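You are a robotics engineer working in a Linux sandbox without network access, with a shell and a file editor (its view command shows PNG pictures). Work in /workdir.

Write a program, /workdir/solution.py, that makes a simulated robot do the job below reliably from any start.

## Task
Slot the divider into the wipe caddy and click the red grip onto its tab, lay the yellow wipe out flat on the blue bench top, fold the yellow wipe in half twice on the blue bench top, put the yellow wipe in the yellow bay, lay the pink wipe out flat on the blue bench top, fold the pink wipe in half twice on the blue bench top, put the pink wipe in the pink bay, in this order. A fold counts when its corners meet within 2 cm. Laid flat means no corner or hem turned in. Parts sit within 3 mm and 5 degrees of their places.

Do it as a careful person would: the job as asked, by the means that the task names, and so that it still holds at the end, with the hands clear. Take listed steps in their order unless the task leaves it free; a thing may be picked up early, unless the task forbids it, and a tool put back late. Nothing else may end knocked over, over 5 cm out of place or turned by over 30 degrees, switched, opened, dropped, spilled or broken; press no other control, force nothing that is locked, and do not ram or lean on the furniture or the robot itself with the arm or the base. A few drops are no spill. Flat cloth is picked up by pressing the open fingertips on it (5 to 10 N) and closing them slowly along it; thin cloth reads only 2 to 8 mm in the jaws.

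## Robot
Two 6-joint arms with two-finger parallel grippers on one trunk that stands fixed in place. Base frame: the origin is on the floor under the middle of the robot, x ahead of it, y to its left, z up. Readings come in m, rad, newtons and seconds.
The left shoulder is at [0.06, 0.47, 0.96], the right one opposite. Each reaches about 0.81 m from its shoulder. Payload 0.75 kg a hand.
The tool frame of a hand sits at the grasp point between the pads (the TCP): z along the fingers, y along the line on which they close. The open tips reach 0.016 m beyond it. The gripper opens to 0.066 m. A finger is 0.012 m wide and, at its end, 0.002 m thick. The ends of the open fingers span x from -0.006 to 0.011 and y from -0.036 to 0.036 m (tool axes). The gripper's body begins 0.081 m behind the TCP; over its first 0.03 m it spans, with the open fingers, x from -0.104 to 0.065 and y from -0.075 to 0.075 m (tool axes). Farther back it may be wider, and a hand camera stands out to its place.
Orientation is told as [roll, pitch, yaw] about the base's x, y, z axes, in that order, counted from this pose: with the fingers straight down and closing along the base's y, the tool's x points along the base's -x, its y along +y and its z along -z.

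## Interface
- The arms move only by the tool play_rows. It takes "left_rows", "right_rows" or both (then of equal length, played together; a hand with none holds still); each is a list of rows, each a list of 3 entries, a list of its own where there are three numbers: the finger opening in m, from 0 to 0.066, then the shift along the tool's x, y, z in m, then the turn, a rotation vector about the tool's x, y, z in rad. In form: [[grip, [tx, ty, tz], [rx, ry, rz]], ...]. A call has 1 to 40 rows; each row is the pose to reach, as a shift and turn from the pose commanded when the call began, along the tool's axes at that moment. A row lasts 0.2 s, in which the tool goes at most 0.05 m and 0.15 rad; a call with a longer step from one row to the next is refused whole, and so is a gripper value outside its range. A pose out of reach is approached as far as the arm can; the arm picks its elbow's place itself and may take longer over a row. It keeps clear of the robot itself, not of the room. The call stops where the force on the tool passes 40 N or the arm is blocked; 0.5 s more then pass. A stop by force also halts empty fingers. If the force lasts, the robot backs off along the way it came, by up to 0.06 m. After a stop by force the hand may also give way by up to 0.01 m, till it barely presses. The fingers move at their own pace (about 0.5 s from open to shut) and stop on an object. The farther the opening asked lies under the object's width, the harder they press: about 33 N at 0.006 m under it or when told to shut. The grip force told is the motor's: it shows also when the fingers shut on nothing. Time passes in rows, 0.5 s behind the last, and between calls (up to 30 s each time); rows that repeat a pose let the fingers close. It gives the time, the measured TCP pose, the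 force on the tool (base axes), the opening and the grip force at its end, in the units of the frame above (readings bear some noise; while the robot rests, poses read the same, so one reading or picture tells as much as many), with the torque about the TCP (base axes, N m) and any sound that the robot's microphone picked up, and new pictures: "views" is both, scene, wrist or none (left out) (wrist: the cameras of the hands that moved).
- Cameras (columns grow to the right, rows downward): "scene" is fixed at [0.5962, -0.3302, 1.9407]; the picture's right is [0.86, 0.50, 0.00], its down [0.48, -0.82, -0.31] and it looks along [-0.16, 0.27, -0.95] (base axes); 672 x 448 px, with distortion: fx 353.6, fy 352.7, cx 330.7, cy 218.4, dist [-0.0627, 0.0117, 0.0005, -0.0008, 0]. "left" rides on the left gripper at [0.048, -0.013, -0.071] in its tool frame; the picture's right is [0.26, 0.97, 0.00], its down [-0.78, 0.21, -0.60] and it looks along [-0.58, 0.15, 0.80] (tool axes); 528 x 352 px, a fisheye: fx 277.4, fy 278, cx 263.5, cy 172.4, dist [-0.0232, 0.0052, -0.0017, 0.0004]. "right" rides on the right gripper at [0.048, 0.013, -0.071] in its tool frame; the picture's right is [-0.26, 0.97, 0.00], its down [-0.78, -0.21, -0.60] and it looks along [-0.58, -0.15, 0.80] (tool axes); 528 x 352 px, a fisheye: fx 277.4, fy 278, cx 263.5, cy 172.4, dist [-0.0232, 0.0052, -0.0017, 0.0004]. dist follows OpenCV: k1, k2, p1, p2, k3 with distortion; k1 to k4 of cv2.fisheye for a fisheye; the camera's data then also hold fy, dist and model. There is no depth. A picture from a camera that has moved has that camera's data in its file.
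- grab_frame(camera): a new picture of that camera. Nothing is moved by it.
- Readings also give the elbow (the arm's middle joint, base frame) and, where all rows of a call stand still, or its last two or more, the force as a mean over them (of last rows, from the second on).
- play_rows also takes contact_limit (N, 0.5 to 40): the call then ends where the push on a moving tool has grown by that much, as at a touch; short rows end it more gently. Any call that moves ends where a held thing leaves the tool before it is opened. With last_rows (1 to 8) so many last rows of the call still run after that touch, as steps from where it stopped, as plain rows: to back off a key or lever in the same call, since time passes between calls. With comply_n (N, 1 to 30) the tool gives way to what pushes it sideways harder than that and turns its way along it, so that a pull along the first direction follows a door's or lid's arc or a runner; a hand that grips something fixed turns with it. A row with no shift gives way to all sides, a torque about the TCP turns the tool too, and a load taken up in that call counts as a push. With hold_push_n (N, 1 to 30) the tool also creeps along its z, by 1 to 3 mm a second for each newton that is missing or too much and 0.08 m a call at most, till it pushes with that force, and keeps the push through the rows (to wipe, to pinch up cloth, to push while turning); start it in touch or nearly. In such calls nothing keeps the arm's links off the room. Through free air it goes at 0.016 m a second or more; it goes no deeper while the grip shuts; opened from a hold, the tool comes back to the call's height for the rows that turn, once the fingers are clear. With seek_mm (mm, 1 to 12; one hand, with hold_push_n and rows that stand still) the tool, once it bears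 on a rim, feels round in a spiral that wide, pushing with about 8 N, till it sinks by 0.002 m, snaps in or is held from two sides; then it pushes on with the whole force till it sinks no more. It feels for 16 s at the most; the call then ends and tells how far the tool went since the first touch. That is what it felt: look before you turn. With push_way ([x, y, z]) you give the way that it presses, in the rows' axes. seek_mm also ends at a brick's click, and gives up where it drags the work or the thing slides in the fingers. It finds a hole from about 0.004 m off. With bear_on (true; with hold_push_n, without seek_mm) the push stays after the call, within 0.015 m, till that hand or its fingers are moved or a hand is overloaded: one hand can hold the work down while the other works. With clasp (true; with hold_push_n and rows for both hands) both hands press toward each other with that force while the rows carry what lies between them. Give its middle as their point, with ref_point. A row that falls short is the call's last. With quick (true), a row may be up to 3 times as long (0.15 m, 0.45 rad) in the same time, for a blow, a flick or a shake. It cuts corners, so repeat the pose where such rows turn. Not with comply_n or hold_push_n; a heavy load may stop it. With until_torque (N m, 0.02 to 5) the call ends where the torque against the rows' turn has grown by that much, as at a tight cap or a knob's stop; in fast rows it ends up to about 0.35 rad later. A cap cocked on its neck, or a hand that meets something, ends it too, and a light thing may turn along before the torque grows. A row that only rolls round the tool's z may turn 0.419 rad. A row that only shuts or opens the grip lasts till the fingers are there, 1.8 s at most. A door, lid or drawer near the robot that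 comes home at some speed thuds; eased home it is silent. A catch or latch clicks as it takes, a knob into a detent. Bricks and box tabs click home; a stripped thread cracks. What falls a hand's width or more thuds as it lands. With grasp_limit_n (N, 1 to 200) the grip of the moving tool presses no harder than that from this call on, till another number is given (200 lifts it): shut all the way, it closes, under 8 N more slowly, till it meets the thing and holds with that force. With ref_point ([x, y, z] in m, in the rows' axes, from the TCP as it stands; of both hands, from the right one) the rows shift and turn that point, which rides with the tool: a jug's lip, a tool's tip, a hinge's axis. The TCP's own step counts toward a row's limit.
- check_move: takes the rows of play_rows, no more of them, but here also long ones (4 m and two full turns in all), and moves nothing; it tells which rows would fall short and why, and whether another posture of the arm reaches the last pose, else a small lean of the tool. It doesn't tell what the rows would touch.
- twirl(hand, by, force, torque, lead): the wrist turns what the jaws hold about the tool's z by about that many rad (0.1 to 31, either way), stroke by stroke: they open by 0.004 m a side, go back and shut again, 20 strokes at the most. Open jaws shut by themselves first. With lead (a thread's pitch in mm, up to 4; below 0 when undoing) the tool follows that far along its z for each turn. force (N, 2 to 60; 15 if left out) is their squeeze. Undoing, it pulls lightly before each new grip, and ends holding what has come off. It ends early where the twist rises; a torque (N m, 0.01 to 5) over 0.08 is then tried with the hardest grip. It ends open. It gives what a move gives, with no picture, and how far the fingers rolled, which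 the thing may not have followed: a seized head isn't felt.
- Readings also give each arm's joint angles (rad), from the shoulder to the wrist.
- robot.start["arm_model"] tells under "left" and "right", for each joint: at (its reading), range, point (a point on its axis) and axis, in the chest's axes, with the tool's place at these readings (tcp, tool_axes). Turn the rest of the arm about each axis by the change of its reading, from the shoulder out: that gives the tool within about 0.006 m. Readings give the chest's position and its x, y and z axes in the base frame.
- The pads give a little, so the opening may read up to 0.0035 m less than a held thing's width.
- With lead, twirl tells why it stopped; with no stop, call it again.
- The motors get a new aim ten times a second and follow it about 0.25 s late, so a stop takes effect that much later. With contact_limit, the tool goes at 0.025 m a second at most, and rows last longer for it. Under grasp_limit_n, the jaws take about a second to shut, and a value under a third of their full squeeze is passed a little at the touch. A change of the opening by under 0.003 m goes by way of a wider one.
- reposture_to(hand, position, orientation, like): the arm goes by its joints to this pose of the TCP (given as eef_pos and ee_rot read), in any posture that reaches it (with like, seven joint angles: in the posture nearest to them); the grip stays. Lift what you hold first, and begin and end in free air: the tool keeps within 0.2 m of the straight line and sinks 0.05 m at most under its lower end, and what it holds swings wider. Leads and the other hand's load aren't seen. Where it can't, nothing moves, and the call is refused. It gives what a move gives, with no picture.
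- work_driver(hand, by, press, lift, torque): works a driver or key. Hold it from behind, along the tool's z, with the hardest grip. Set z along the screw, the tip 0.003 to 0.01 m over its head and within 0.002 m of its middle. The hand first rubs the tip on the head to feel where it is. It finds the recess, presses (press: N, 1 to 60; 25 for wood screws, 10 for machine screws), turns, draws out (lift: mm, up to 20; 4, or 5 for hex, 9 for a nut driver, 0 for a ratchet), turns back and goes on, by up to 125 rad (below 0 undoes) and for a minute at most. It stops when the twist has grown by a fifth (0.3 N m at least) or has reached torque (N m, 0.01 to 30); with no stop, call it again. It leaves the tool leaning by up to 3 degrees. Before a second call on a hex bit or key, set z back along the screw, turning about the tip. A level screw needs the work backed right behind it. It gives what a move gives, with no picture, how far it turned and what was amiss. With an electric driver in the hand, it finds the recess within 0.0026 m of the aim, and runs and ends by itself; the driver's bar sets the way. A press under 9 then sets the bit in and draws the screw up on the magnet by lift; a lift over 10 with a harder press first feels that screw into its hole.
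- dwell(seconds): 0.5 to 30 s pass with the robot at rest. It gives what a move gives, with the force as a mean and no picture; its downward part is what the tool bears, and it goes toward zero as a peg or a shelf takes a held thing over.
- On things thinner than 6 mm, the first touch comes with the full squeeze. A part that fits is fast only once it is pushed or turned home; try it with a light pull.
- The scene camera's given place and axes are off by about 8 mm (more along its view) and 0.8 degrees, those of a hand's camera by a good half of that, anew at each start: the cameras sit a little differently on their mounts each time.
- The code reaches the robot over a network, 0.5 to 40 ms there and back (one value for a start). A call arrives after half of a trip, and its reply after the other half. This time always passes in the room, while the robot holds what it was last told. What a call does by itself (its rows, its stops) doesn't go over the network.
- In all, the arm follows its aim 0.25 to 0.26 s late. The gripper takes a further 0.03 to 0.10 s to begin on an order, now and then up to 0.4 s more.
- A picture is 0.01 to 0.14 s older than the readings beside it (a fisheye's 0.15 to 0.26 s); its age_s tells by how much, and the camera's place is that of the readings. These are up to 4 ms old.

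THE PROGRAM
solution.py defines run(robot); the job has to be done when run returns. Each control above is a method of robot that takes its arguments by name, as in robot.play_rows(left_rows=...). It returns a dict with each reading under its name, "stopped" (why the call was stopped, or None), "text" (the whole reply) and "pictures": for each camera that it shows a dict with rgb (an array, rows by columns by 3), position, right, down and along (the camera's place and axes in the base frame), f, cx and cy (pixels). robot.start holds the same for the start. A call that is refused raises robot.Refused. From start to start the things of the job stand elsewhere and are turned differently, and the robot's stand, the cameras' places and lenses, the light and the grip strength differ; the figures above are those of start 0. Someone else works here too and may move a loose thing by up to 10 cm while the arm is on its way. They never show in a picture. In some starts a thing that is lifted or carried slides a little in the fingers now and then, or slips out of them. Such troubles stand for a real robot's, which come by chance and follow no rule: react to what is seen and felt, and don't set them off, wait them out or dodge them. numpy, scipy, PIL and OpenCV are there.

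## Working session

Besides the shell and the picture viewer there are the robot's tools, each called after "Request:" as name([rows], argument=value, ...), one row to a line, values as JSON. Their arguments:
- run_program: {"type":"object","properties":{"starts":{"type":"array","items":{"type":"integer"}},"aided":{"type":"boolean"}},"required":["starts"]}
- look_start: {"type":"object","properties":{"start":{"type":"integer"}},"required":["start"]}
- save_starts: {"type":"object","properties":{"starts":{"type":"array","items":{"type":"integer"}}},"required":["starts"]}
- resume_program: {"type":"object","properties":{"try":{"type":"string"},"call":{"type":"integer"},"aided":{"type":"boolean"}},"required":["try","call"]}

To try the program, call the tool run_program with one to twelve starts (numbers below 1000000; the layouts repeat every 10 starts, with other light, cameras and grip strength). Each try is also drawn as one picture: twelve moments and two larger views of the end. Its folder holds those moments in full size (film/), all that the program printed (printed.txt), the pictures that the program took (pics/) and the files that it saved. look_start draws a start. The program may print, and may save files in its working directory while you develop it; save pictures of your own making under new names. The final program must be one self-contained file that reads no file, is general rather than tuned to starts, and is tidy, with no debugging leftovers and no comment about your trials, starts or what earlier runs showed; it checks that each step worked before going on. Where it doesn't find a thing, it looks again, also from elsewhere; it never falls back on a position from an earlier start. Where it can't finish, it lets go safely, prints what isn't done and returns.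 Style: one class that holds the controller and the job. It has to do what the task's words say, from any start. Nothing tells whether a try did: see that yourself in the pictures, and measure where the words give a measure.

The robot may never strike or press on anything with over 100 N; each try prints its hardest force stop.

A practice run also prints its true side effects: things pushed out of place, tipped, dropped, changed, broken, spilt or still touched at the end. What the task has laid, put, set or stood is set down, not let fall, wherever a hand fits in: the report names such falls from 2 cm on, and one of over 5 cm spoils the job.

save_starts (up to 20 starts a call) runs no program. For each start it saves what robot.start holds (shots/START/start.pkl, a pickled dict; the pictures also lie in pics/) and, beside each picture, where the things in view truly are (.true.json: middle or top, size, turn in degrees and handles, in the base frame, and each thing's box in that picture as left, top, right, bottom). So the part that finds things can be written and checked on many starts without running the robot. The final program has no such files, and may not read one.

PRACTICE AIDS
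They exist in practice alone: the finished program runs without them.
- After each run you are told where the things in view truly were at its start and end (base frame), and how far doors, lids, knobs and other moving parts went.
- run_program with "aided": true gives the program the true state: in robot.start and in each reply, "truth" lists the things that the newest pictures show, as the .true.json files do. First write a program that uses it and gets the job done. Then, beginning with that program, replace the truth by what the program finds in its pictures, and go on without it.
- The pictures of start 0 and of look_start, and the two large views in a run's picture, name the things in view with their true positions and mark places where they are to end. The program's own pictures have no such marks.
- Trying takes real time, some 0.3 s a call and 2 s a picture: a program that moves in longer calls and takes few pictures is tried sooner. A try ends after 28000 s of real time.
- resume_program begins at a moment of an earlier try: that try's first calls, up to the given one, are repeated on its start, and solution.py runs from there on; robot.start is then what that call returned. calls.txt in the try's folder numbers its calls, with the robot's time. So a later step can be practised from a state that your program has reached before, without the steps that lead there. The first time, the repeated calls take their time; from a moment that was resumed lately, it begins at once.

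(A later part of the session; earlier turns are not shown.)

```bash
cd /workdir && cat dev/cloth.py dev/spread.py
```

```text
    # ------------------------------------------------------------ holding a wipe

    def wipe_mask(self, view, z=BENCH_Z + WIPE_THICKNESS):
        """Where the wipe covers the level map, or None."""
        label = placed(self.caddy, rectangle([LABEL_X[self.colour], 0, 0], *np.add(LABEL_SIZE, 0.03)))
        mask = to_map(view, getattr(view, self.colour), z) & ~map_polygon(label)
        found = blobs(shrunk(grown(mask & map_polygon(outline_of(self.bench, np.add(BENCH_SIZE, 0.1))), 1), 1), 800)
        return ndimage.binary_fill_holes(found[0]) if found else None

    def wipe_shape(self):
        """The four-sided figure that the wipe makes on the bench, seen with both arms away; or None."""
        self.park()
        mask = self.wipe_mask(self.look("scene"))
        quad = None if mask is None else quad_of(mask)
        report(self, quad)  # dev
        return quad

    def holds(self, *hands):
        return all(self.grip[hand] == 0 and self.opening(hand) > 0.001 for hand in hands)

    def sight_corner(self, hand, corner, ahead, aside):
        """Where a hand's camera sees the corner that is expected at a point.

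        The wipe ends there toward the two directions ahead and aside."""
        def border(start, along, across, offsets):
            steps = np.arange(-0.04, 0.04, 0.0005)
            pixels = project(view, start + offsets[:, None, None] * across + steps[:, None] * along)
            cloth, bare = (sample(mask, pixels) > 0.5 for mask in (getattr(view, self.colour), view.blue))
            ends = cloth[:, :-7] & ~cloth[:, 1:-6] & bare[:, 7:]
            found = [steps[np.flatnonzero(line)[-1]] for line in ends if line.any()]
            return np.median(found) if len(found) > 2 else None

        view, corner = self.look(hand), at(corner, BENCH_Z + WIPE_THICKNESS)
        beyond = border(corner, ahead, aside, np.arange(-0.045, -0.014, 0.003))
        if beyond is None:
            raise RuntimeError("the wipe's corner is not where it was")
        beside = border(corner + beyond * ahead, aside, ahead, np.arange(-0.026, -0.007, 0.002))
        seen = corner + beyond * ahead + (beside or 0.0) * aside
        log('corner', hand, round(1000 * beyond), beside and round(1000 * beside), 'truth', nearest(self, seen))  # dev
        return seen

    def pinch_pose(self, hand, point, out, yaw, style, lean=0.0):
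        """The pose with one fingertip on the wipe, inset from a point of its border, and one on the bench; or None."""
        inset, gap, step = style
        middle = at(point, BENCH_Z + step / 2 - 0.0006) + (gap - inset) / 2 * way(out)
        pose = self.stance(hand, middle, yaw, True, lean, turn(step / (inset + gap) * way(out + np.pi / 2)))
        return pose and (pose[0] - pose[1] @ PAD_MIDDLE * [1, 1, 0], pose[1])

    def hover(self, poses, height=0.045, grip=OPEN):
        """Brings the hands over their poses, ready to look."""
        if any(pose is None for pose in poses.values()):
            raise RuntimeError("the wipe is out of reach")
        self.swing({hand: (position + height * UP, axes) for hand, (position, axes) in poses.items()},
                   grips=dict.fromkeys(poses, grip), floor=GRIP_TOP + 0.04)
        for hand in poses:
            self.anchor(hand)

    def pinch(self, poses, width, outs=None, push=PINCH_PUSH):
        """Presses the open fingertips on the wipe, closes them slowly and lifts a little.

        With outs, only the finger that stands toward that heading moves."""
        if any(pose is None for pose in poses.values()):
            raise RuntimeError("the wipe is out of reach")
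        self.glide({hand: [(position + 0.03 * UP, axes), (position, axes)] for hand, (position, axes) in poses.items()},
                   grips=dict.fromkeys(poses, width), pushes=dict.fromkeys(poses, 2.0), speed=0.06, hold=1)
        high = {hand: self.pose(hand)[0][2] - poses[hand][0][2] for hand in poses}
        log('down', {h: ((1000 * (self.pose(h)[0] - poses[h][0])).round(1).tolist(), np.arccos(-poses[h][1][2, 2]).round(2)) for h in poses})  # dev
        if max(high.values()) > 0.016:
            raise RuntimeError("the fingers have met something")
        pushes = {hand: push - high[hand] / np.sum(self.levers(hand, self.goal[hand]) ** 2 / STIFFNESS) for hand in poses}
        self.play({hand: [self.goal[hand]] for hand in poses}, pushes=pushes, hold=1)
        steps = np.linspace(0, 1, round(width / 0.006) + 1)[1:]
        slides = {hand: width / 2 * way(outs[hand]) if outs else 0.0 for hand in poses}
        while len(steps):
            stopped = self.play({hand: [self.joints(hand, position - t * slides[hand], axes) for t in steps]
                                 for hand, (position, axes) in poses.items()},
                                grips=dict.fromkeys(poses, width * (1 - steps)), pushes=pushes, hold=1)
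            steps = steps[1:][width * (1 - steps[1:]) < max(map(self.opening, poses))] if stopped else []
        self.glide({hand: [(position - 1.2 * slides[hand] + 0.015 * UP, axes)] for hand, (position, axes) in poses.items()},
                   speed=0.06, hold=1)
        log('pinched', [self.opening(h) for h in poses])  # dev
        self.check_hold(*poses)

    def check_hold(self, *hands):
        if not self.holds(*hands):
            raise RuntimeError("the wipe is not in the fingers")

    def leaning(self, hand, tip, axes):
        """The pose with the fingertips at a point, leaning from these axes no more than the arm's reach needs."""
        for lean in np.arange(0, 1.0, 0.02):
            leant = turn(lean * way(self.bearing(hand, tip) - np.pi / 2)) @ axes
            if self.reaches(hand, tip - TIP * leant[:, 2], leant, 0.01):
                return tip - TIP * leant[:, 2], leant
        raise RuntimeError("the %s hand cannot reach" % hand)

    def lead(self, routes, axes, speed=0.1, **options):
        """Takes the wipe through equally long lists of points for the fingertips, each tool with its axes."""
        if self.glide({hand: [self.leaning(hand, tip, axes[hand]) for tip in route] for hand, route in routes.items()},
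                      speed=speed, **options):
            raise RuntimeError("the move was stopped")
        self.check_hold(*routes)

    def let_go(self, outs, width=0.04, stroke=0.024):
        """Opens the fingers away from what they hold and lifts them so that it tips over toward these headings."""
        tips, axes = {hand: self.tip(hand) for hand in outs}, {hand: self.target(hand)[1] for hand in outs}
        steps = np.linspace(0, 1, 4)[1:]
        self.play({hand: [self.joints(hand, *self.leaning(hand, tips[hand] + t * width / 2 * way(outs[hand]), axes[hand]))
                          for t in steps] for hand in outs}, grips=dict.fromkeys(outs, 0.003 + width * steps), hold=1)
        self.glide({hand: [self.leaning(hand, tips[hand] + (width / 2 + ahead) * way(outs[hand]) + up * UP, axes[hand])
                           for ahead, up in ((0.004, 0.008), (stroke, 0.012), (stroke, 0.09))] for hand in outs}, speed=0.06)

    def rise(self, *hands, by=0.0):
        self.glide({hand: [self.leaning(hand, self.tip(hand) + by + 0.07 * UP, self.target(hand)[1])] for hand in hands}, speed=0.1)

    def put_down(self):
        """Lowers the wipe onto the free part of the bench, if a hand still has it, and takes both hands away."""
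        for hand in sorted(HANDS, key=self.holds):
            self.release(hand)

    def release(self, hand):
        tip = self.tip(hand)
        if self.holds(hand) and not self.holds(OTHER[hand]) and tip[2] > BENCH_Z + 0.03:
            middle = self.site + [0.1, 0.04 * SIDE[hand], 0]
            with suppress(RuntimeError):
                self.carry({hand: [np.r_[at(point, z), self.bearing(hand, middle)] for point, z in (
                    (tip, max(tip[2], BENCH_Z + 0.36)), (middle, BENCH_Z + 0.36), (middle, BENCH_Z + 0.03))]})
        self.set_grip({hand: max(0.03, self.grip[hand])}, rows=2)
        self.move(hand, *self.leaning(hand, at(self.tip(hand), max(self.tip(hand)[2] + 0.03, GRIP_TOP + 0.04)), self.target(hand)[1]))
        self.park([hand])

    # ------------------------------------------------------------ spreading a wipe

    def grab(self):
        """Pinches the wipe where it is widest, well away from all rims. Gives the hand that has it."""
        mask = self.wipe_mask(self.survey(), BENCH_Z + 0.02)
        if mask is None:
            raise RuntimeError("the %s wipe was not found" % self.colour)
        points = map_points(np.argwhere(mask), BENCH_Z + 0.003)
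        room = cv2.distanceTransform(np.uint8(mask), cv2.DIST_L2, 5)[mask] * CELL
        rims = [outline(outline_of(pose, size), 0.01)[0] for pose, size, _ in self.boxes()[1:]]
        rims.append(placed(self.caddy, np.outer(np.linspace(-0.1, 0.1, 21), [0, 1, 0])))
        clear = KDTree(np.vstack(rims)[:, :2]).query(points[:, :2])[0]
        point = points[np.argmax(np.minimum(room, 0.04) + 2 * np.minimum(clear, 0.045) + 0.1 * room)]
        for hand in HANDS:
            pose = self.stance(hand, point, self.bearing(hand, point), True)
            if pose is not None and (hand == "right" or point[1] > self.wall):
                self.hover({hand: pose}, 0.08)
                self.pinch({hand: pose}, 0.05)
                self.inward[hand] = None
                return hand
        raise RuntimeError("the %s wipe is out of reach" % self.colour)

    def catch_pose(self, hand, corner, out):
        """The best pose to pinch a corner that points toward out, or None."""
        options = []
        for skew in (0.0, -0.25, 0.25, -0.5, 0.5):
            for yaw in (out + skew + np.pi / 2, out + skew - np.pi / 2):
                pose = self.pinch_pose(hand, corner, out + skew, yaw, HEM)
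                if pose is not None:
                    other = {OTHER[hand]: self.target(OTHER[hand])}
                    room = min(self.clearance({hand: (pose[0] + lift * UP, pose[1]), **other}) for lift in (0, 0.05))
                    cost = abs(wrap(yaw - self.bearing(hand, corner))) + 6 * abs(skew) + 80 * max(0.04 - room, 0)
                    options += [(cost, pose, out + skew)] * int(room > 0.005)
        if not options:
            raise RuntimeError("the wipe's corner is out of reach")
        return min(options, key=lambda option: option[0])[1:]

    def catch(self, corners):
        """Pinches a corner with each of the hands; each is given by its point and the heading in which it points."""
        self.hover({hand: self.catch_pose(hand, *corner)[0] for hand, corner in corners.items()})
        poses, outs = {}, {}
        for hand, (corner, out) in corners.items():
            view = self.look(hand)
            points = map_points(np.argwhere(to_map(view, getattr(view, self.colour), BENCH_Z + WIPE_THICKNESS)))
            points = points[np.linalg.norm(points - at(corner, BENCH_Z), axis=1) < 0.026]
            ahead = (points - corner) @ way(out)
            if len(points) < 15 or ahead.max() > 0.022:
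                raise RuntimeError("the wipe's corner is not where it was")
            seen = points[ahead > ahead.max() - 0.003].mean(0) + 0.002 * way(out)
            log('catch', hand, 'scene->wrist', (1000 * (seen - corner)[:2]).round(0), 'out %.2f' % out, 'truth', nearest(self, seen))  # dev
            poses[hand], outs[hand] = self.catch_pose(hand, seen, out)
        self.pinch(poses, HEM[0] + HEM[1], outs)
        for hand in corners:
            self.inward[hand] = wrap(outs[hand] + np.pi - self.yaw(hand))

    def farthest_tip(self, held):
        """The point and heading of the tip of the wipe's outline that lies farthest from the held points."""
        def distance(tip):
            return min(np.linalg.norm((tip.point - point)[:2]) for point in held)

        mask = self.wipe_mask(self.look("scene"))
        tips = [] if mask is None else [tip for tip in tips_of(mask) if distance(tip) > 0.1]
        if not tips:
            raise RuntimeError("no corner of the wipe shows")
        tip = max(tips, key=lambda tip: distance(tip) - 0.03 * abs(tip.angle - np.pi / 2))
        return tip.point, tip.out

    def hang_length(self):
        """How far the wipe hangs below the left hand, as the right hand's camera sees it."""
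        top = self.tip("left")
        axes = attitude(self.bearing("right", top), 1.1)
        self.swing({"right": (top - 0.23 * UP + axes @ [0.05, 0, -0.24], axes)}, grips={"right": OPEN}, hold=2)
        view = self.look("right")
        self.park(["right"])
        found = blobs(getattr(view, self.colour), 1500)
        if not found:
            raise RuntimeError("the wipe does not hang from the hand")
        seen = rays(view, np.argwhere(found[0])[:, ::-1])
        ahead = unit((top - view.place) * [1, 1, 0])
        lowest = view.place[2] + np.percentile(seen[:, 2] / (seen @ ahead), 0.05) * ((top - view.place) @ ahead)
        return np.clip(top[2] - lowest, 0.15, 1.42 * WIPE)

    def trail_by_one(self):
        """Lifts the wipe with the left hand and draws it out across the bench, so that its lowest corner trails."""
        top = at(self.site + [0.05, 0.14, 0], BENCH_Z + 0.47)
        yaw = self.bearing("left", top)
        self.carry({"left": [np.r_[at(self.tip("left"), top[2] - 0.1), self.yaw("left")], np.r_[top, yaw]]})
        self.check_hold("left")
        length = self.hang_length()
        log('length', length, rel(self, 'left', truth(self)))  # dev
        drop = min(length - 0.07, 0.22)
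        route = [np.r_[self.site + [0.09, along - 0.11, length + rise], -np.pi / 2]
                 for along, rise in ((-0.02, 0.04), (0, 0.015), (0.12, -0.03), (0.09 + drop, -drop))]
        self.carry({"left": route[:1]}, lean=0.6, hold=3)
        self.carry({"left": route[1:]}, lean=0.6, speed=0.12)
        self.check_hold("left")

    def pair_marks(self, middle, span):
        """Fingertips and yaws with which the two hands hold an edge whose wipe trails away from the robot."""
        return {hand: np.r_[middle + [0, SIDE[hand] * span / 2, 0],
                            0.0 if self.inward[hand] is None else -SIDE[hand] * np.pi / 4 - self.inward[hand]] for hand in HANDS}

    def stretch(self):
        """Lifts the wipe with both hands, turns it across the bench and pulls until it is taut. Gives the span."""
        tips = {hand: self.tip(hand) for hand in HANDS}
        line, centre = (tips["left"] - tips["right"]) * [1, 1, 0], (tips["left"] + tips["right"]) / 2
        span, top = max(np.linalg.norm(line) - 0.02, 0.19), self.site + [0.13, 0, 0.32]
        ends = self.pair_marks(top, span)
        routes = {hand: [] for hand in HANDS}
        for t in np.linspace(0, 1, 7)[1:]:
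            across = way(heading(line) + t * wrap(np.pi / 2 - heading(line)))
            middle = at(centre + t * (top - centre), centre[2] + np.sqrt(t) * (top - centre)[2])
            for hand in HANDS:
                yaws = [wrap(yaw - self.bearing(hand, top)) for yaw in (self.yaw(hand), ends[hand][3])]
                routes[hand].append(np.r_[middle + SIDE[hand] * span / 2 * across,
                                          self.bearing(hand, top) + yaws[0] + t * (yaws[1] - yaws[0])])
        self.carry(routes, lean=0.2)
        while True:
            span += 0.01
            self.carry({hand: [mark] for hand, mark in self.pair_marks(top, span).items()}, lean=0.2)
            self.check_hold(*HANDS)
            left, right = (position + TIP * axes[:, 2] for position, axes in map(self.pose, HANDS))
            reached = np.linalg.norm(left - right)
            if reached < span - 0.007 or span > 1.42 * WIPE:
                log('span %.3f reached %.4f' % (span, reached), [self.opening(h) for h in HANDS], truth(self, 'scene').round(3).tolist())  # dev
                return reached

    def trail_by_both(self, span, longest, shortest, rest):
        """Lays out what hangs between the hands by drawing it toward the robot; they end at the height rest."""
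        start = shortest + 0.05 + 2 * (longest - shortest)
        while any(self.stance(hand, mark[:3], mark[3]) is None
                  for hand, mark in self.pair_marks(self.site + [0.035 + start, 0, longest + 0.03], span).items()):
            start -= 0.01
        run = [(start + 0.01, longest + 0.03), (start, longest), (shortest - 0.01, shortest - 0.025),
               (0.04, max(rest, 0.045)), (0.008, max(rest, 0.03)), (0.0, rest)]
        marks = [self.pair_marks(self.site + [0.018 + out, 0, height], span) for out, height in run]
        self.carry({hand: [marks[0][hand]] for hand in HANDS}, hold=4)
        self.carry({hand: [mark[hand] for mark in marks[1:]] for hand in HANDS}, speed=0.11, hold=1)
        self.check_hold(*HANDS)

    def find_edge(self):
        """From any heap, gets the two ends of one of the wipe's edges into the hands. Gives their span."""
        if self.grab() == "right":
            self.release("right")
            self.grab()
        self.trail_by_one()
        self.catch({"right": self.farthest_tip([self.tip("left")])})
        span = self.stretch()
        for _ in range(3):
            self.trail_by_both(span - 0.01, 0.26, 0.19, 0.06)
            held = [self.tip(hand) for hand in HANDS]
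            self.set_grip({"left": 0.035}, rows=2)
            self.shift("left", 0.06 * UP)
            self.park(["left"])
            self.catch({"left": self.farthest_tip(held)})
            span = self.stretch()
            if abs(span - (WIPE - 0.028)) < 0.02:
                return span
        raise RuntimeError("no edge of the wipe was found")

    def take_edge(self, quad):
        """Takes two sound corners of a wipe that lies nearly flat. Gives their span, or None if there are none."""
        if quad is None or quad.sides.min() < 0.8 * WIPE:
            return None
        for right, left in ((1, 2), (0, 3)):
            length = np.linalg.norm(quad.corners[right] - quad.corners[left])
            if quad.gaps[[right, left]].max() < 0.012 and abs(length - WIPE) < 0.015:
                self.catch({hand: (quad.corners[k], quad.outs[k]) for hand, k in (("right", right), ("left", left))})
                for hand in HANDS:
                    self.inward[hand] += np.pi * right
                return self.stretch()
        return None

    def lies_flat(self, quad):
        """Whether the wipe is a full square, with no corner or hem turned in, where both hands can fold it."""
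        return quad is not None and np.abs(quad.sides - WIPE).max() < 0.012 and quad.gaps.max() < 0.0105 \
            and quad.bends.max() < 0.007 and np.abs(quad.corners[[0, 3], 0] - self.site[0] - 0.015).max() < 0.035 \
            and abs(quad.corners[:, 1].mean() - self.site[1]) < 0.03

    def spread(self):
        """Lays the wipe out flat on the bench. Gives its outline."""
        quad, relaid = None, 0
        for _ in range(3):
            try:
                span = self.take_edge(quad) if relaid < 2 else None
                relaid = 0 if span is None else relaid + 1
                log('RELAY' if span else 'SCRATCH')  # dev
                self.trail_by_both((span or self.find_edge()) - 0.003, 0.29, 0.275, 0.005)
                self.let_go({hand: SIDE[hand] * 0.75 * np.pi for hand in HANDS}, 0.02, 0.018)
            except RuntimeError as trouble:
                log('TROUBLE', trouble)  # dev
                self.put_down()
                relaid += 1
            quad = self.wipe_shape()
            if self.lies_flat(quad):
                return quad
        raise RuntimeError("the %s wipe does not lie flat" % self.colour)
```

```bash
cd /workdir && cat dev/core.py
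```

```text
class WipeJob:
    """The controller of both arms, and the job."""

    def __init__(self, robot):
        self.robot = robot
        self.reply = start = robot.start
        points = {hand: np.array(start["arm_model"][hand]["point"]) for hand in HANDS}
        self.shoulder = {hand: start["chest position"] + points[hand][1] for hand in HANDS}
        chain = np.vstack([points["left"][[1, 3, 5]], start["arm_model"]["left"]["tcp"]])
        self.links = np.linalg.norm(np.diff(chain, axis=0), axis=1)
        self.offset = {hand: np.zeros(6) for hand in HANDS}
        self.lag = {hand: SAG.copy() for hand in HANDS}
        self.goal = {hand: self.read_joints(hand) for hand in HANDS}
        self.grip = {hand: OPEN for hand in HANDS}
        self.push = {hand: 0.0 for hand in HANDS}
        self.mount = {}
        for hand in HANDS:
            position, axes = self.read_pose(hand)
            place, camera = camera_of(start["pictures"][hand])
            self.mount[hand] = axes.T @ (place - position), axes.T @ camera
        self.scene_pose = camera_of(start["pictures"]["scene"])
        self.caddy = self.bench = self.tab = self.wall = self.site = self.colour = None
        self.trays, self.homes, self.inward = {}, {}, {}
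        self.snapped = False

    # ------------------------------------------------------------ kinematics

    def joints(self, hand, position, axes):
        """Joint angles for a tool pose; a pose out of reach gives the nearest that is not."""
        upper, fore, tool = self.links
        wrist = position - tool * axes[:, 2] - self.shoulder[hand]
        span = min(np.linalg.norm(wrist), upper + fore - 0.003)
        slope = np.arctan2(np.hypot(wrist[0], wrist[1]), wrist[2])
        lift = slope - np.arccos((upper ** 2 + span ** 2 - fore ** 2) / (2 * upper * span))
        forearm = slope + np.arccos((fore ** 2 + span ** 2 - upper ** 2) / (2 * fore * span))
        m = (rot_z(heading(wrist)) @ rot_y(forearm)).T @ axes
        roll = wrap(np.arctan2(m[1, 2], m[0, 2]), np.pi) if abs(m[1, 2]) > 1e-9 else 0.0
        m = rot_z(-roll) @ m
        return np.array([heading(wrist), lift, forearm - lift, roll, np.arctan2(m[0, 2], m[2, 2]),
                         np.arctan2(m[1, 0], m[1, 1])])

    def forward(self, hand, q):
        upper, fore, tool = self.links
        forearm = rot_z(q[0]) @ rot_y(q[1] + q[2])
        axes = forearm @ rot_z(q[3]) @ rot_y(q[4]) @ rot_z(q[5])
        elbow = self.shoulder[hand] + upper * (rot_z(q[0]) @ rot_y(q[1]))[:, 2]
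        return elbow + fore * forearm[:, 2] + tool * axes[:, 2], axes

    def reaches(self, hand, position, axes, margin=REACH_MARGIN):
        span = np.linalg.norm(position - self.links[2] * axes[:, 2] - self.shoulder[hand])
        if not 0.14 < span < self.links[0] + self.links[1] - margin:
            return False
        q = self.joints(hand, position, axes)
        return -1.5 < q[1] < 1.33 and abs(q[3]) < min(1.45, 0.01 + 4 * abs(q[4])) and -1.7 < q[4] < 2.05 and abs(q[5]) < 2.9

    def read_pose(self, hand):
        return np.array(self.reply[hand + "_eef_pos"]), from_rpy(self.reply[hand + "_ee_rot"])

    def read_joints(self, hand):
        q = self.joints(hand, *self.read_pose(hand))
        wrist = np.array(self.reply[hand + "_joint angles"][4:]) * [-SIDE[hand], 1, -SIDE[hand]]
        return q if np.abs(q[3:] - wrist).max() < 0.01 else np.r_[q[:3], wrist]

    def pose(self, hand):
        """Where the tool truly is."""
        return self.forward(hand, self.read_joints(hand) + self.offset[hand])

    def target(self, hand):
        """Where the tool was last sent."""
        return self.forward(hand, self.goal[hand])

    def levers(self, hand, q):
        """How fast each joint raises the tool."""
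        return np.array([self.forward(hand, q + step)[0][2] - self.forward(hand, q)[0][2] for step in 1e-5 * np.eye(6)]) / 1e-5

    def command(self, hand, state):
        """The pose to command for a state: the joints' goal, their lag and a downward push."""
        goal, lag, push = state[:6], state[6:12], state[12]
        strain = -push * self.levers(hand, goal) / STIFFNESS if push else 0.0
        return self.forward(hand, goal - self.offset[hand] - lag + strain)

    def aim(self, hand):
        """The pose that the robot holds as commanded."""
        return self.command(hand, np.r_[self.goal[hand], self.lag[hand], self.push[hand]])

    def opening(self, hand):
        return self.reply[hand + "_opening"]

    def bearing(self, hand, point):
        return heading(point - self.shoulder[hand])

    def tip(self, hand):
        """Where the fingertips were last sent."""
        position, axes = self.target(hand)
        return position + TIP * axes[:, 2]

    def yaw(self, hand):
        """The tool's turn about the upright, were it not leaning."""
        axes = self.target(hand)[1]
        tilt = np.cross(axes[:, 2], -UP)
        return heading(turn(unit(tilt) * np.arccos(np.clip(-axes[2, 2], -1, 1))) @ -axes[:, 0])

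    def stance(self, hand, tip, yaw, level=False, least=0.0, tilt=np.eye(3)):
        """The most upright pose with the fingertips at a point, or None; level keeps both equally high, but for tilt."""
        toward = self.bearing(hand, tip)
        if level:
            toward = yaw + np.pi * (np.cos(yaw - toward) < 0)
        for lean in np.arange(least, 0.85 if level else 1.6, 0.02):
            axes = tilt @ attitude(yaw, lean, toward)
            if self.reaches(hand, tip - TIP * axes[:, 2], axes):
                return tip - TIP * axes[:, 2], axes
        return None

    def balls(self, hand, pose):
        """Middles and radii of balls that cover the gripper and the forearm."""
        q = self.joints(hand, *pose)
        forearm = (rot_z(q[0]) @ rot_y(q[1] + q[2]))[:, 2]
        middles = pose[0] + HAND_BALLS[:, :3] @ pose[1].T
        return np.vstack([middles, middles[-1] - np.outer([0.06, 0.12, 0.18], forearm)]), np.r_[HAND_BALLS[:, 3], [0.04] * 3]

    def boxes(self, but=None):
        """What stands in the hands' way: x, y and heading, size and top of each."""
        trays = [(pose, TRAY_SIZE, TRAY_RIM) for shade, pose in self.trays.items() if shade != but]
        return [(np.array([PLATFORM_X - 1, 0, 0]), (2, 2), PLATFORM_Z), (self.caddy, CADDY_SIZE, CADDY_RIM),
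                (self.caddy, (GRIP_SIZE[1], GRIP_SIZE[0]), GRIP_TOP)] + trays

    def clearance(self, poses, but=None):
        """How much room there is between the two arms, and between them and the things round them."""
        balls = [self.balls(hand, pose) for hand, pose in poses.items()]
        middles, radii = map(np.concatenate, zip(*balls))
        room = min(np.min(np.hypot(outside(pose, size, middles), np.maximum(middles[:, 2] - top, 0)) - radii)
                   for pose, size, top in self.boxes(but))
        if len(balls) == 2:
            (a, ra), (b, rb) = balls
            room = min(room, np.min(np.linalg.norm(a[:, None] - b, axis=2) - ra[:, None] - rb))
        return room

    # ------------------------------------------------------------ moving

    def lag_for(self, lag, motion):
        """The lag of the soft joints after they have been driven the given way."""
        low, high = SAG - STICTION, SAG + STICTION
        return np.where(motion > 0.0007, np.clip(lag, low - 0.012, low),
                        np.where(motion < -0.0007, np.clip(lag, high, high + 0.012), lag))

    def play(self, paths, grips=None, pushes=None, hold=0, **options):
        """Runs the hands through equally long lists of joint angles. Gives why it stopped, or None.

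        grips and pushes give a hand's opening and downward force, for all rows or for each."""
        count = len(next(iter(paths.values())))
        states = {}
        for hand, path in paths.items():
            openings = np.broadcast_to((grips or {}).get(hand, self.grip[hand]), count)
            forces = np.broadcast_to((pushes or {}).get(hand, 0.0), count)
            states[hand] = [np.r_[self.goal[hand], self.lag[hand], self.push[hand], self.grip[hand]]]
            for goal, force, opening in zip(path, forces, openings):
                last = states[hand][-1]
                states[hand].append(np.r_[goal, self.lag_for(last[6:12], goal - last[:6]), force, opening])
        steps = [0.0]
        for k in range(count):
            ends = [[self.command(hand, states[hand][k + i]) for i in (0, 1)] for hand in paths]
            parts = int(max(max(np.linalg.norm(b[0] - a[0]) / 0.046, np.linalg.norm(turn_of(a[1].T @ b[1])) / 0.14)
                            for a, b in ends)) + 1
            steps += [k + (i + 1) / parts for i in range(parts)]
        steps += [count] * hold
        for first in range(0, len(steps) - 1, 40):
            part = steps[first:first + 41]
            for hand in paths:
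                origin, axes = self.aim(hand)
                rows = options[hand + "_rows"] = []
                for state in between(states[hand], part[1:]):
                    position, turned = self.command(hand, state)
                    rows.append([float(state[13]), (axes.T @ (position - origin)).tolist(),
                                 turn_of(axes.T @ turned).tolist()])
            self.reply = self.robot.play_rows(**options)
            self.snapped |= "snap" in self.reply["text"]
            for hand in paths:
                self.take_up(hand, between(states[hand], np.linspace(part[0], part[-1], 200)))
            if self.reply["stopped"]:
                break
        return self.reply["stopped"]

    def take_up(self, hand, states):
        """Notes which command stands after a call that was to run through these states."""
        stopped, state = self.reply["stopped"], states[-1]
        if stopped:
            here = self.read_pose(hand)[0]
            state = min(states, key=lambda state: np.linalg.norm(self.command(hand, state)[0] - here))
            if "row's line" not in stopped:
                state = np.r_[self.read_joints(hand) + self.offset[hand], np.zeros(7), state[13]]
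        elif hand + " hand out of reach" in self.reply["text"] \
                and np.linalg.norm(self.pose(hand)[0] - self.forward(hand, state[:6])[0]) > 0.008:
            state = np.r_[self.read_joints(hand) + self.offset[hand], state[6:]]
        self.goal[hand], self.lag[hand], self.push[hand], self.grip[hand] = state[:6], state[6:12], state[12], state[13]

    def glide(self, routes, speed=0.17, **options):
        """Moves the hands together along straight lines through equally long lists of poses."""
        poses = {hand: [self.target(hand)] + list(route) for hand, route in routes.items()}
        paths = {hand: [] for hand in routes}
        for leg in range(len(next(iter(routes.values())))):
            legs = {hand: (p[leg], p[leg + 1][0] - p[leg][0], turn_of(p[leg][1].T @ p[leg + 1][1]))
                    for hand, p in poses.items()}
            count = int(np.ceil(max(max(np.linalg.norm(shift) / (0.2 * speed), np.linalg.norm(spin) / 0.11, 1)
                                    for _, shift, spin in legs.values()) - 0.01))
            for hand, ((position, axes), shift, spin) in legs.items():
                paths[hand] += [self.joints(hand, position + shift * t, axes @ turn(spin * t))
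                                for t in np.arange(1, count + 1) / count]
        return self.play(paths, **options)

    def move(self, hand, position, axes=None, grip=None, **options):
        axes = self.target(hand)[1] if axes is None else axes
        grips = None if grip is None else {hand: grip}
        return self.glide({hand: [(np.asarray(position, float), axes)]}, grips=grips, **options)

    def shift(self, hand, by, **options):
        return self.move(hand, self.target(hand)[0] + by, **options)

    def swing(self, poses, floor=None, **options):
        """Moves the hands to their poses by their joints; between its ends the way stays above floor."""
        def raised(hand, q, lowest):
            position, axes = self.forward(hand, q)
            arm = self.joints(hand, at(position, max(position[2], lowest)), axes)[:3]
            return np.r_[arm, q[3], q[4] + (q[1:3] - arm[1:3]).sum() * np.cos(q[3]), q[5]]

        ends = {hand: (self.goal[hand], self.joints(hand, *pose)) for hand, pose in poses.items()}
        count = int(max(np.abs((b - a) / [0.06, 0.08, 0.08, 0.12, 0.12, 0.12]).max() for a, b in ends.values())) + 1
        paths = {}
        for hand, (a, b) in ends.items():
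            lowest = min(self.target(hand)[0][2], poses[hand][0][2]) if floor is None else floor
            paths[hand] = [raised(hand, q, lowest) for q in np.linspace(a, b, count + 1)] + [b]
        return self.play(paths, **options)

    def carry(self, routes, speed=0.15, lean=0.0, **options):
        """Takes the fingertips together through equally long lists of (x, y, z, yaw), leaning as needed."""
        marks = {hand: np.vstack([np.r_[self.tip(hand), self.yaw(hand)], route]) for hand, route in routes.items()}
        for hand, table in marks.items():
            bearings = np.array([self.bearing(hand, mark[:3]) for mark in table])
            table[:, 3] = bearings + wrap(table[:, 3] - bearings)
        legs = np.max([np.maximum(np.linalg.norm(np.diff(table[:, :3], axis=0), axis=1) / (0.2 * speed),
                                  np.abs(np.diff(table[:, 3])) / 0.12) for table in marks.values()], 0)
        counts = np.maximum(np.ceil(legs - 0.01), 1)
        steps = np.concatenate([k + np.arange(1, count + 1) / count for k, count in enumerate(counts)])
        paths = {}
        for hand, table in marks.items():
            poses = [self.stance(hand, mark[:3], mark[3], least=lean) for mark in between(table, np.r_[0, steps])]
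            if any(pose is None for pose in poses):
                raise RuntimeError("the %s hand cannot reach" % hand)
            rest = turn_of(self.target(hand)[1] @ poses[0][1].T)
            paths[hand] = []
            for k, (position, axes) in enumerate(poses[1:]):
                eased = turn(rest * max(0, 1 - (k + 1) / 10)) @ axes
                paths[hand].append(self.joints(hand, position + TIP * (axes - eased)[:, 2], eased))
        if self.play(paths, **options):
            raise RuntimeError("the move was stopped")

    def set_grip(self, grips, rows=1, hold=0, **options):
        """Takes the fingers evenly to these openings, over so many rows."""
        return self.play({hand: [self.goal[hand]] * rows for hand in grips}, hold=hold, grips={
            hand: np.linspace(self.grip[hand], end, rows + 1)[1:] for hand, end in grips.items()},
            pushes=dict(self.push), **options)

    def anchor(self, hand):
        """Makes the robot's command equal to the tracked one again; only in free air."""
        position, axes = self.aim(hand)
        try:
            self.reply = self.robot.reposture_to(hand=hand, position=position.tolist(), orientation=to_rpy(axes).tolist())
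        except self.robot.Refused:
            self.goal[hand] = self.read_joints(hand) + self.offset[hand]

    def park(self, hands=HANDS, aside=0.0):
        """Takes the hands out of the scene camera's way."""
        poses = {hand: (self.shoulder[hand] + [0.19 - aside / 2, (0.08 + aside) * SIDE[hand], 0.08], attitude(0.4 * SIDE[hand]))
                 for hand in hands}
        poses = {hand: pose for hand, pose in poses.items() if np.linalg.norm(pose[0] - self.target(hand)[0]) > 0.02}
        if poses:
            self.swing(poses)

    # ------------------------------------------------------------ looking

    def look(self, camera):
        """A new view with the calibrated pose of its camera; a hand should have come to rest."""
        view = make_view(self.robot.grab_frame(camera=camera)["pictures"][camera])
        if camera == "scene":
            view.place, view.axes = self.scene_pose
        else:
            view.joints = self.read_joints(camera)
            view.place, view.axes = self.camera_pose(camera, view.joints, self.offset[camera], self.mount[camera])
        return view

    def camera_pose(self, hand, q, offset, mount):
        position, axes = self.forward(hand, q + offset)
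        return position + axes @ mount[0], axes @ mount[1]

    def fit_caddy(self, view, caddy):
        """The caddy's pose fitted to its edges in a view, or None where too few of them are seen."""
        for reach, scale in ((9, 3), (4, 1)):
            edges = furniture_edges(view, caddy, self.bench, reach, bench_too=False)
            if len(edges[0]) < 25:
                return None
            fit = least_squares(lambda pose: furniture_misfit(view, view.place, view.axes, pose, self.bench, edges),
                                caddy, x_scale=[1, 1, 5], loss="cauchy", f_scale=scale, max_nfev=12)
            caddy = fit.x
        log('fit_caddy', len(edges[0]), np.sum(np.abs(fit.fun) < 1), (1000 * (caddy - self.caddy)).round(1))  # dev
        return caddy if np.sum(np.abs(fit.fun) < 1) > max(20, 0.5 * len(fit.fun)) else None

    def overview(self, known=None):
        """A scene picture with both arms out of the way, and the caddy's pose in it.

        Once wipes cover its labels, the caddy is looked for round its known pose."""
        for attempt in range(TRIES):
            self.park(aside=0.05 * attempt)
            view = self.look("scene")
            caddy = find_caddy(view)
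            if known is not None:
                fitted = self.fit_caddy(view, follow_caddy(view, known, self.bench) if caddy is None else caddy)
                caddy = caddy if fitted is None else fitted
            if caddy is not None:
                return view, caddy
        raise RuntimeError("the caddy was not found")

    def survey(self):
        """Takes an overview and notes the caddy's place if it has been moved."""
        view, caddy = self.overview(self.caddy)
        if apart(caddy, self.caddy) > 0.003:
            self.caddy = caddy
        return view

    def calibration_poses(self, hand):
        """Varied poses from which a hand sees the labels and the edges of the bench."""
        if hand == "right":
            spots = [(-0.10, 0.0, 0.21, 0.0, 0.0), (-0.02, -0.08, 0.15, 1.3, 0.0), (-0.14, -0.04, 0.12, 0.3, 0.3),
                     (-0.03, 0.08, 0.15, -1.3, 0.1), (-0.10, 0.22, 0.17, -0.7, 0.5)]
        else:
            spots = [(-0.10, 0.25, 0.21, -0.9, 0.2), (-0.13, 0.16, 0.14, -0.4, 0.5), (0.02, 0.30, 0.15, -1.7, 0.3),
                     (-0.12, 0.42, 0.24, -1.1, 0.0)]
        for x, y, height, yaw, lean in spots:
            position = placed(self.caddy, [x, y, BENCH_Z + height])
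            for more in np.arange(0, 0.8, 0.05):
                axes = attitude(self.caddy[2] + yaw, lean + more, self.bearing(hand, position))
                if self.reaches(hand, position, axes, 0.02):
                    yield position, axes
                    break

    def calibrate(self):
        """Fits the joint offsets, the cameras' mounts and the furniture's place to pictures of it.

        Gives whether the caddy has stood still meanwhile."""
        scene, self.caddy = self.overview()
        self.bench = find_bench(scene)
        first = dict(self.mount), self.scene_pose, np.r_[self.caddy, self.bench]
        arm_spread = [0.03, 0.012, 0.012, 0.08, 0.04, 0.06] + [0.004] * 3 + [0.008] * 3
        spread = np.array(arm_spread * 2 + [0.008] * 3 + [0.012] * 3 + [0.05] * 6)
        shots = [("scene", scene)]

        def unpack(x):
            arms = {hand: (part[:6], (first[0][hand][0] + part[6:9], turn(part[9:]) @ first[0][hand][1]))
                    for hand, part in zip(HANDS, (x[:12], x[12:24]))}
            return arms, (first[1][0] + x[24:27], turn(x[27:30]) @ first[1][1]), first[2] + x[30:]

        def misfit(x, scale):
            arms, scene_pose, furniture = unpack(x)
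            errors = []
            for camera, view in shots:
                pose = scene_pose if camera == "scene" else self.camera_pose(camera, view.joints, *arms[camera])
                errors.append(furniture_misfit(view, *pose, furniture[:3], furniture[3:], view.edges)
                              * (3 if camera == "scene" else 1))
                if camera != "scene":
                    (place, axes), (seen, points, alongs) = arms[camera][1], view.fingers
                    errors.append(line_misfit(view, place, seen @ axes.T, points, alongs))
            errors = np.concatenate(errors) / scale
            return np.r_[0.3 * np.sign(errors) * np.sqrt(np.log1p(errors ** 2)), x / spread]

        def refit(x, views, rounds):
            for reach, scale in rounds:
                for camera, view in views:
                    view.edges = furniture_edges(view, self.caddy, self.bench, reach)
                    if camera != "scene":
                        view.fingers = finger_edges(view, self.mount[camera], 18 if reach > 10 else reach)
                x = least_squares(misfit, x, args=(scale,), x_scale=spread, max_nfev=6).x
                arms, self.scene_pose, furniture = unpack(x)
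                self.caddy, self.bench = furniture[:3], furniture[3:]
                for hand in HANDS:
                    self.goal[hand] = self.goal[hand] + arms[hand][0] - self.offset[hand]
                    self.offset[hand], self.mount[hand] = arms[hand]
                for camera, view in shots:
                    view.place, view.axes = self.scene_pose if camera == "scene" \
                        else self.camera_pose(camera, view.joints, *arms[camera])
            return x

        x = refit(np.zeros(36), shots, ((6, 6), (3, 2)))
        for hand in HANDS[::-1]:
            for pose in self.calibration_poses(hand):
                self.swing({hand: pose}, hold=2)
                view = self.look(hand)
                view.axes = view.axes @ best_turn(view, self.caddy, self.bench)
                shots.append((hand, view))
                x = refit(x, shots[-1:], ((14, 4), (5, 1.5)))
            self.park([hand])
        refit(x, shots, ((5, 1.5), (3, 1.0)))
        return apart(find_caddy(scene), self.overview()[1]) < 0.006
```

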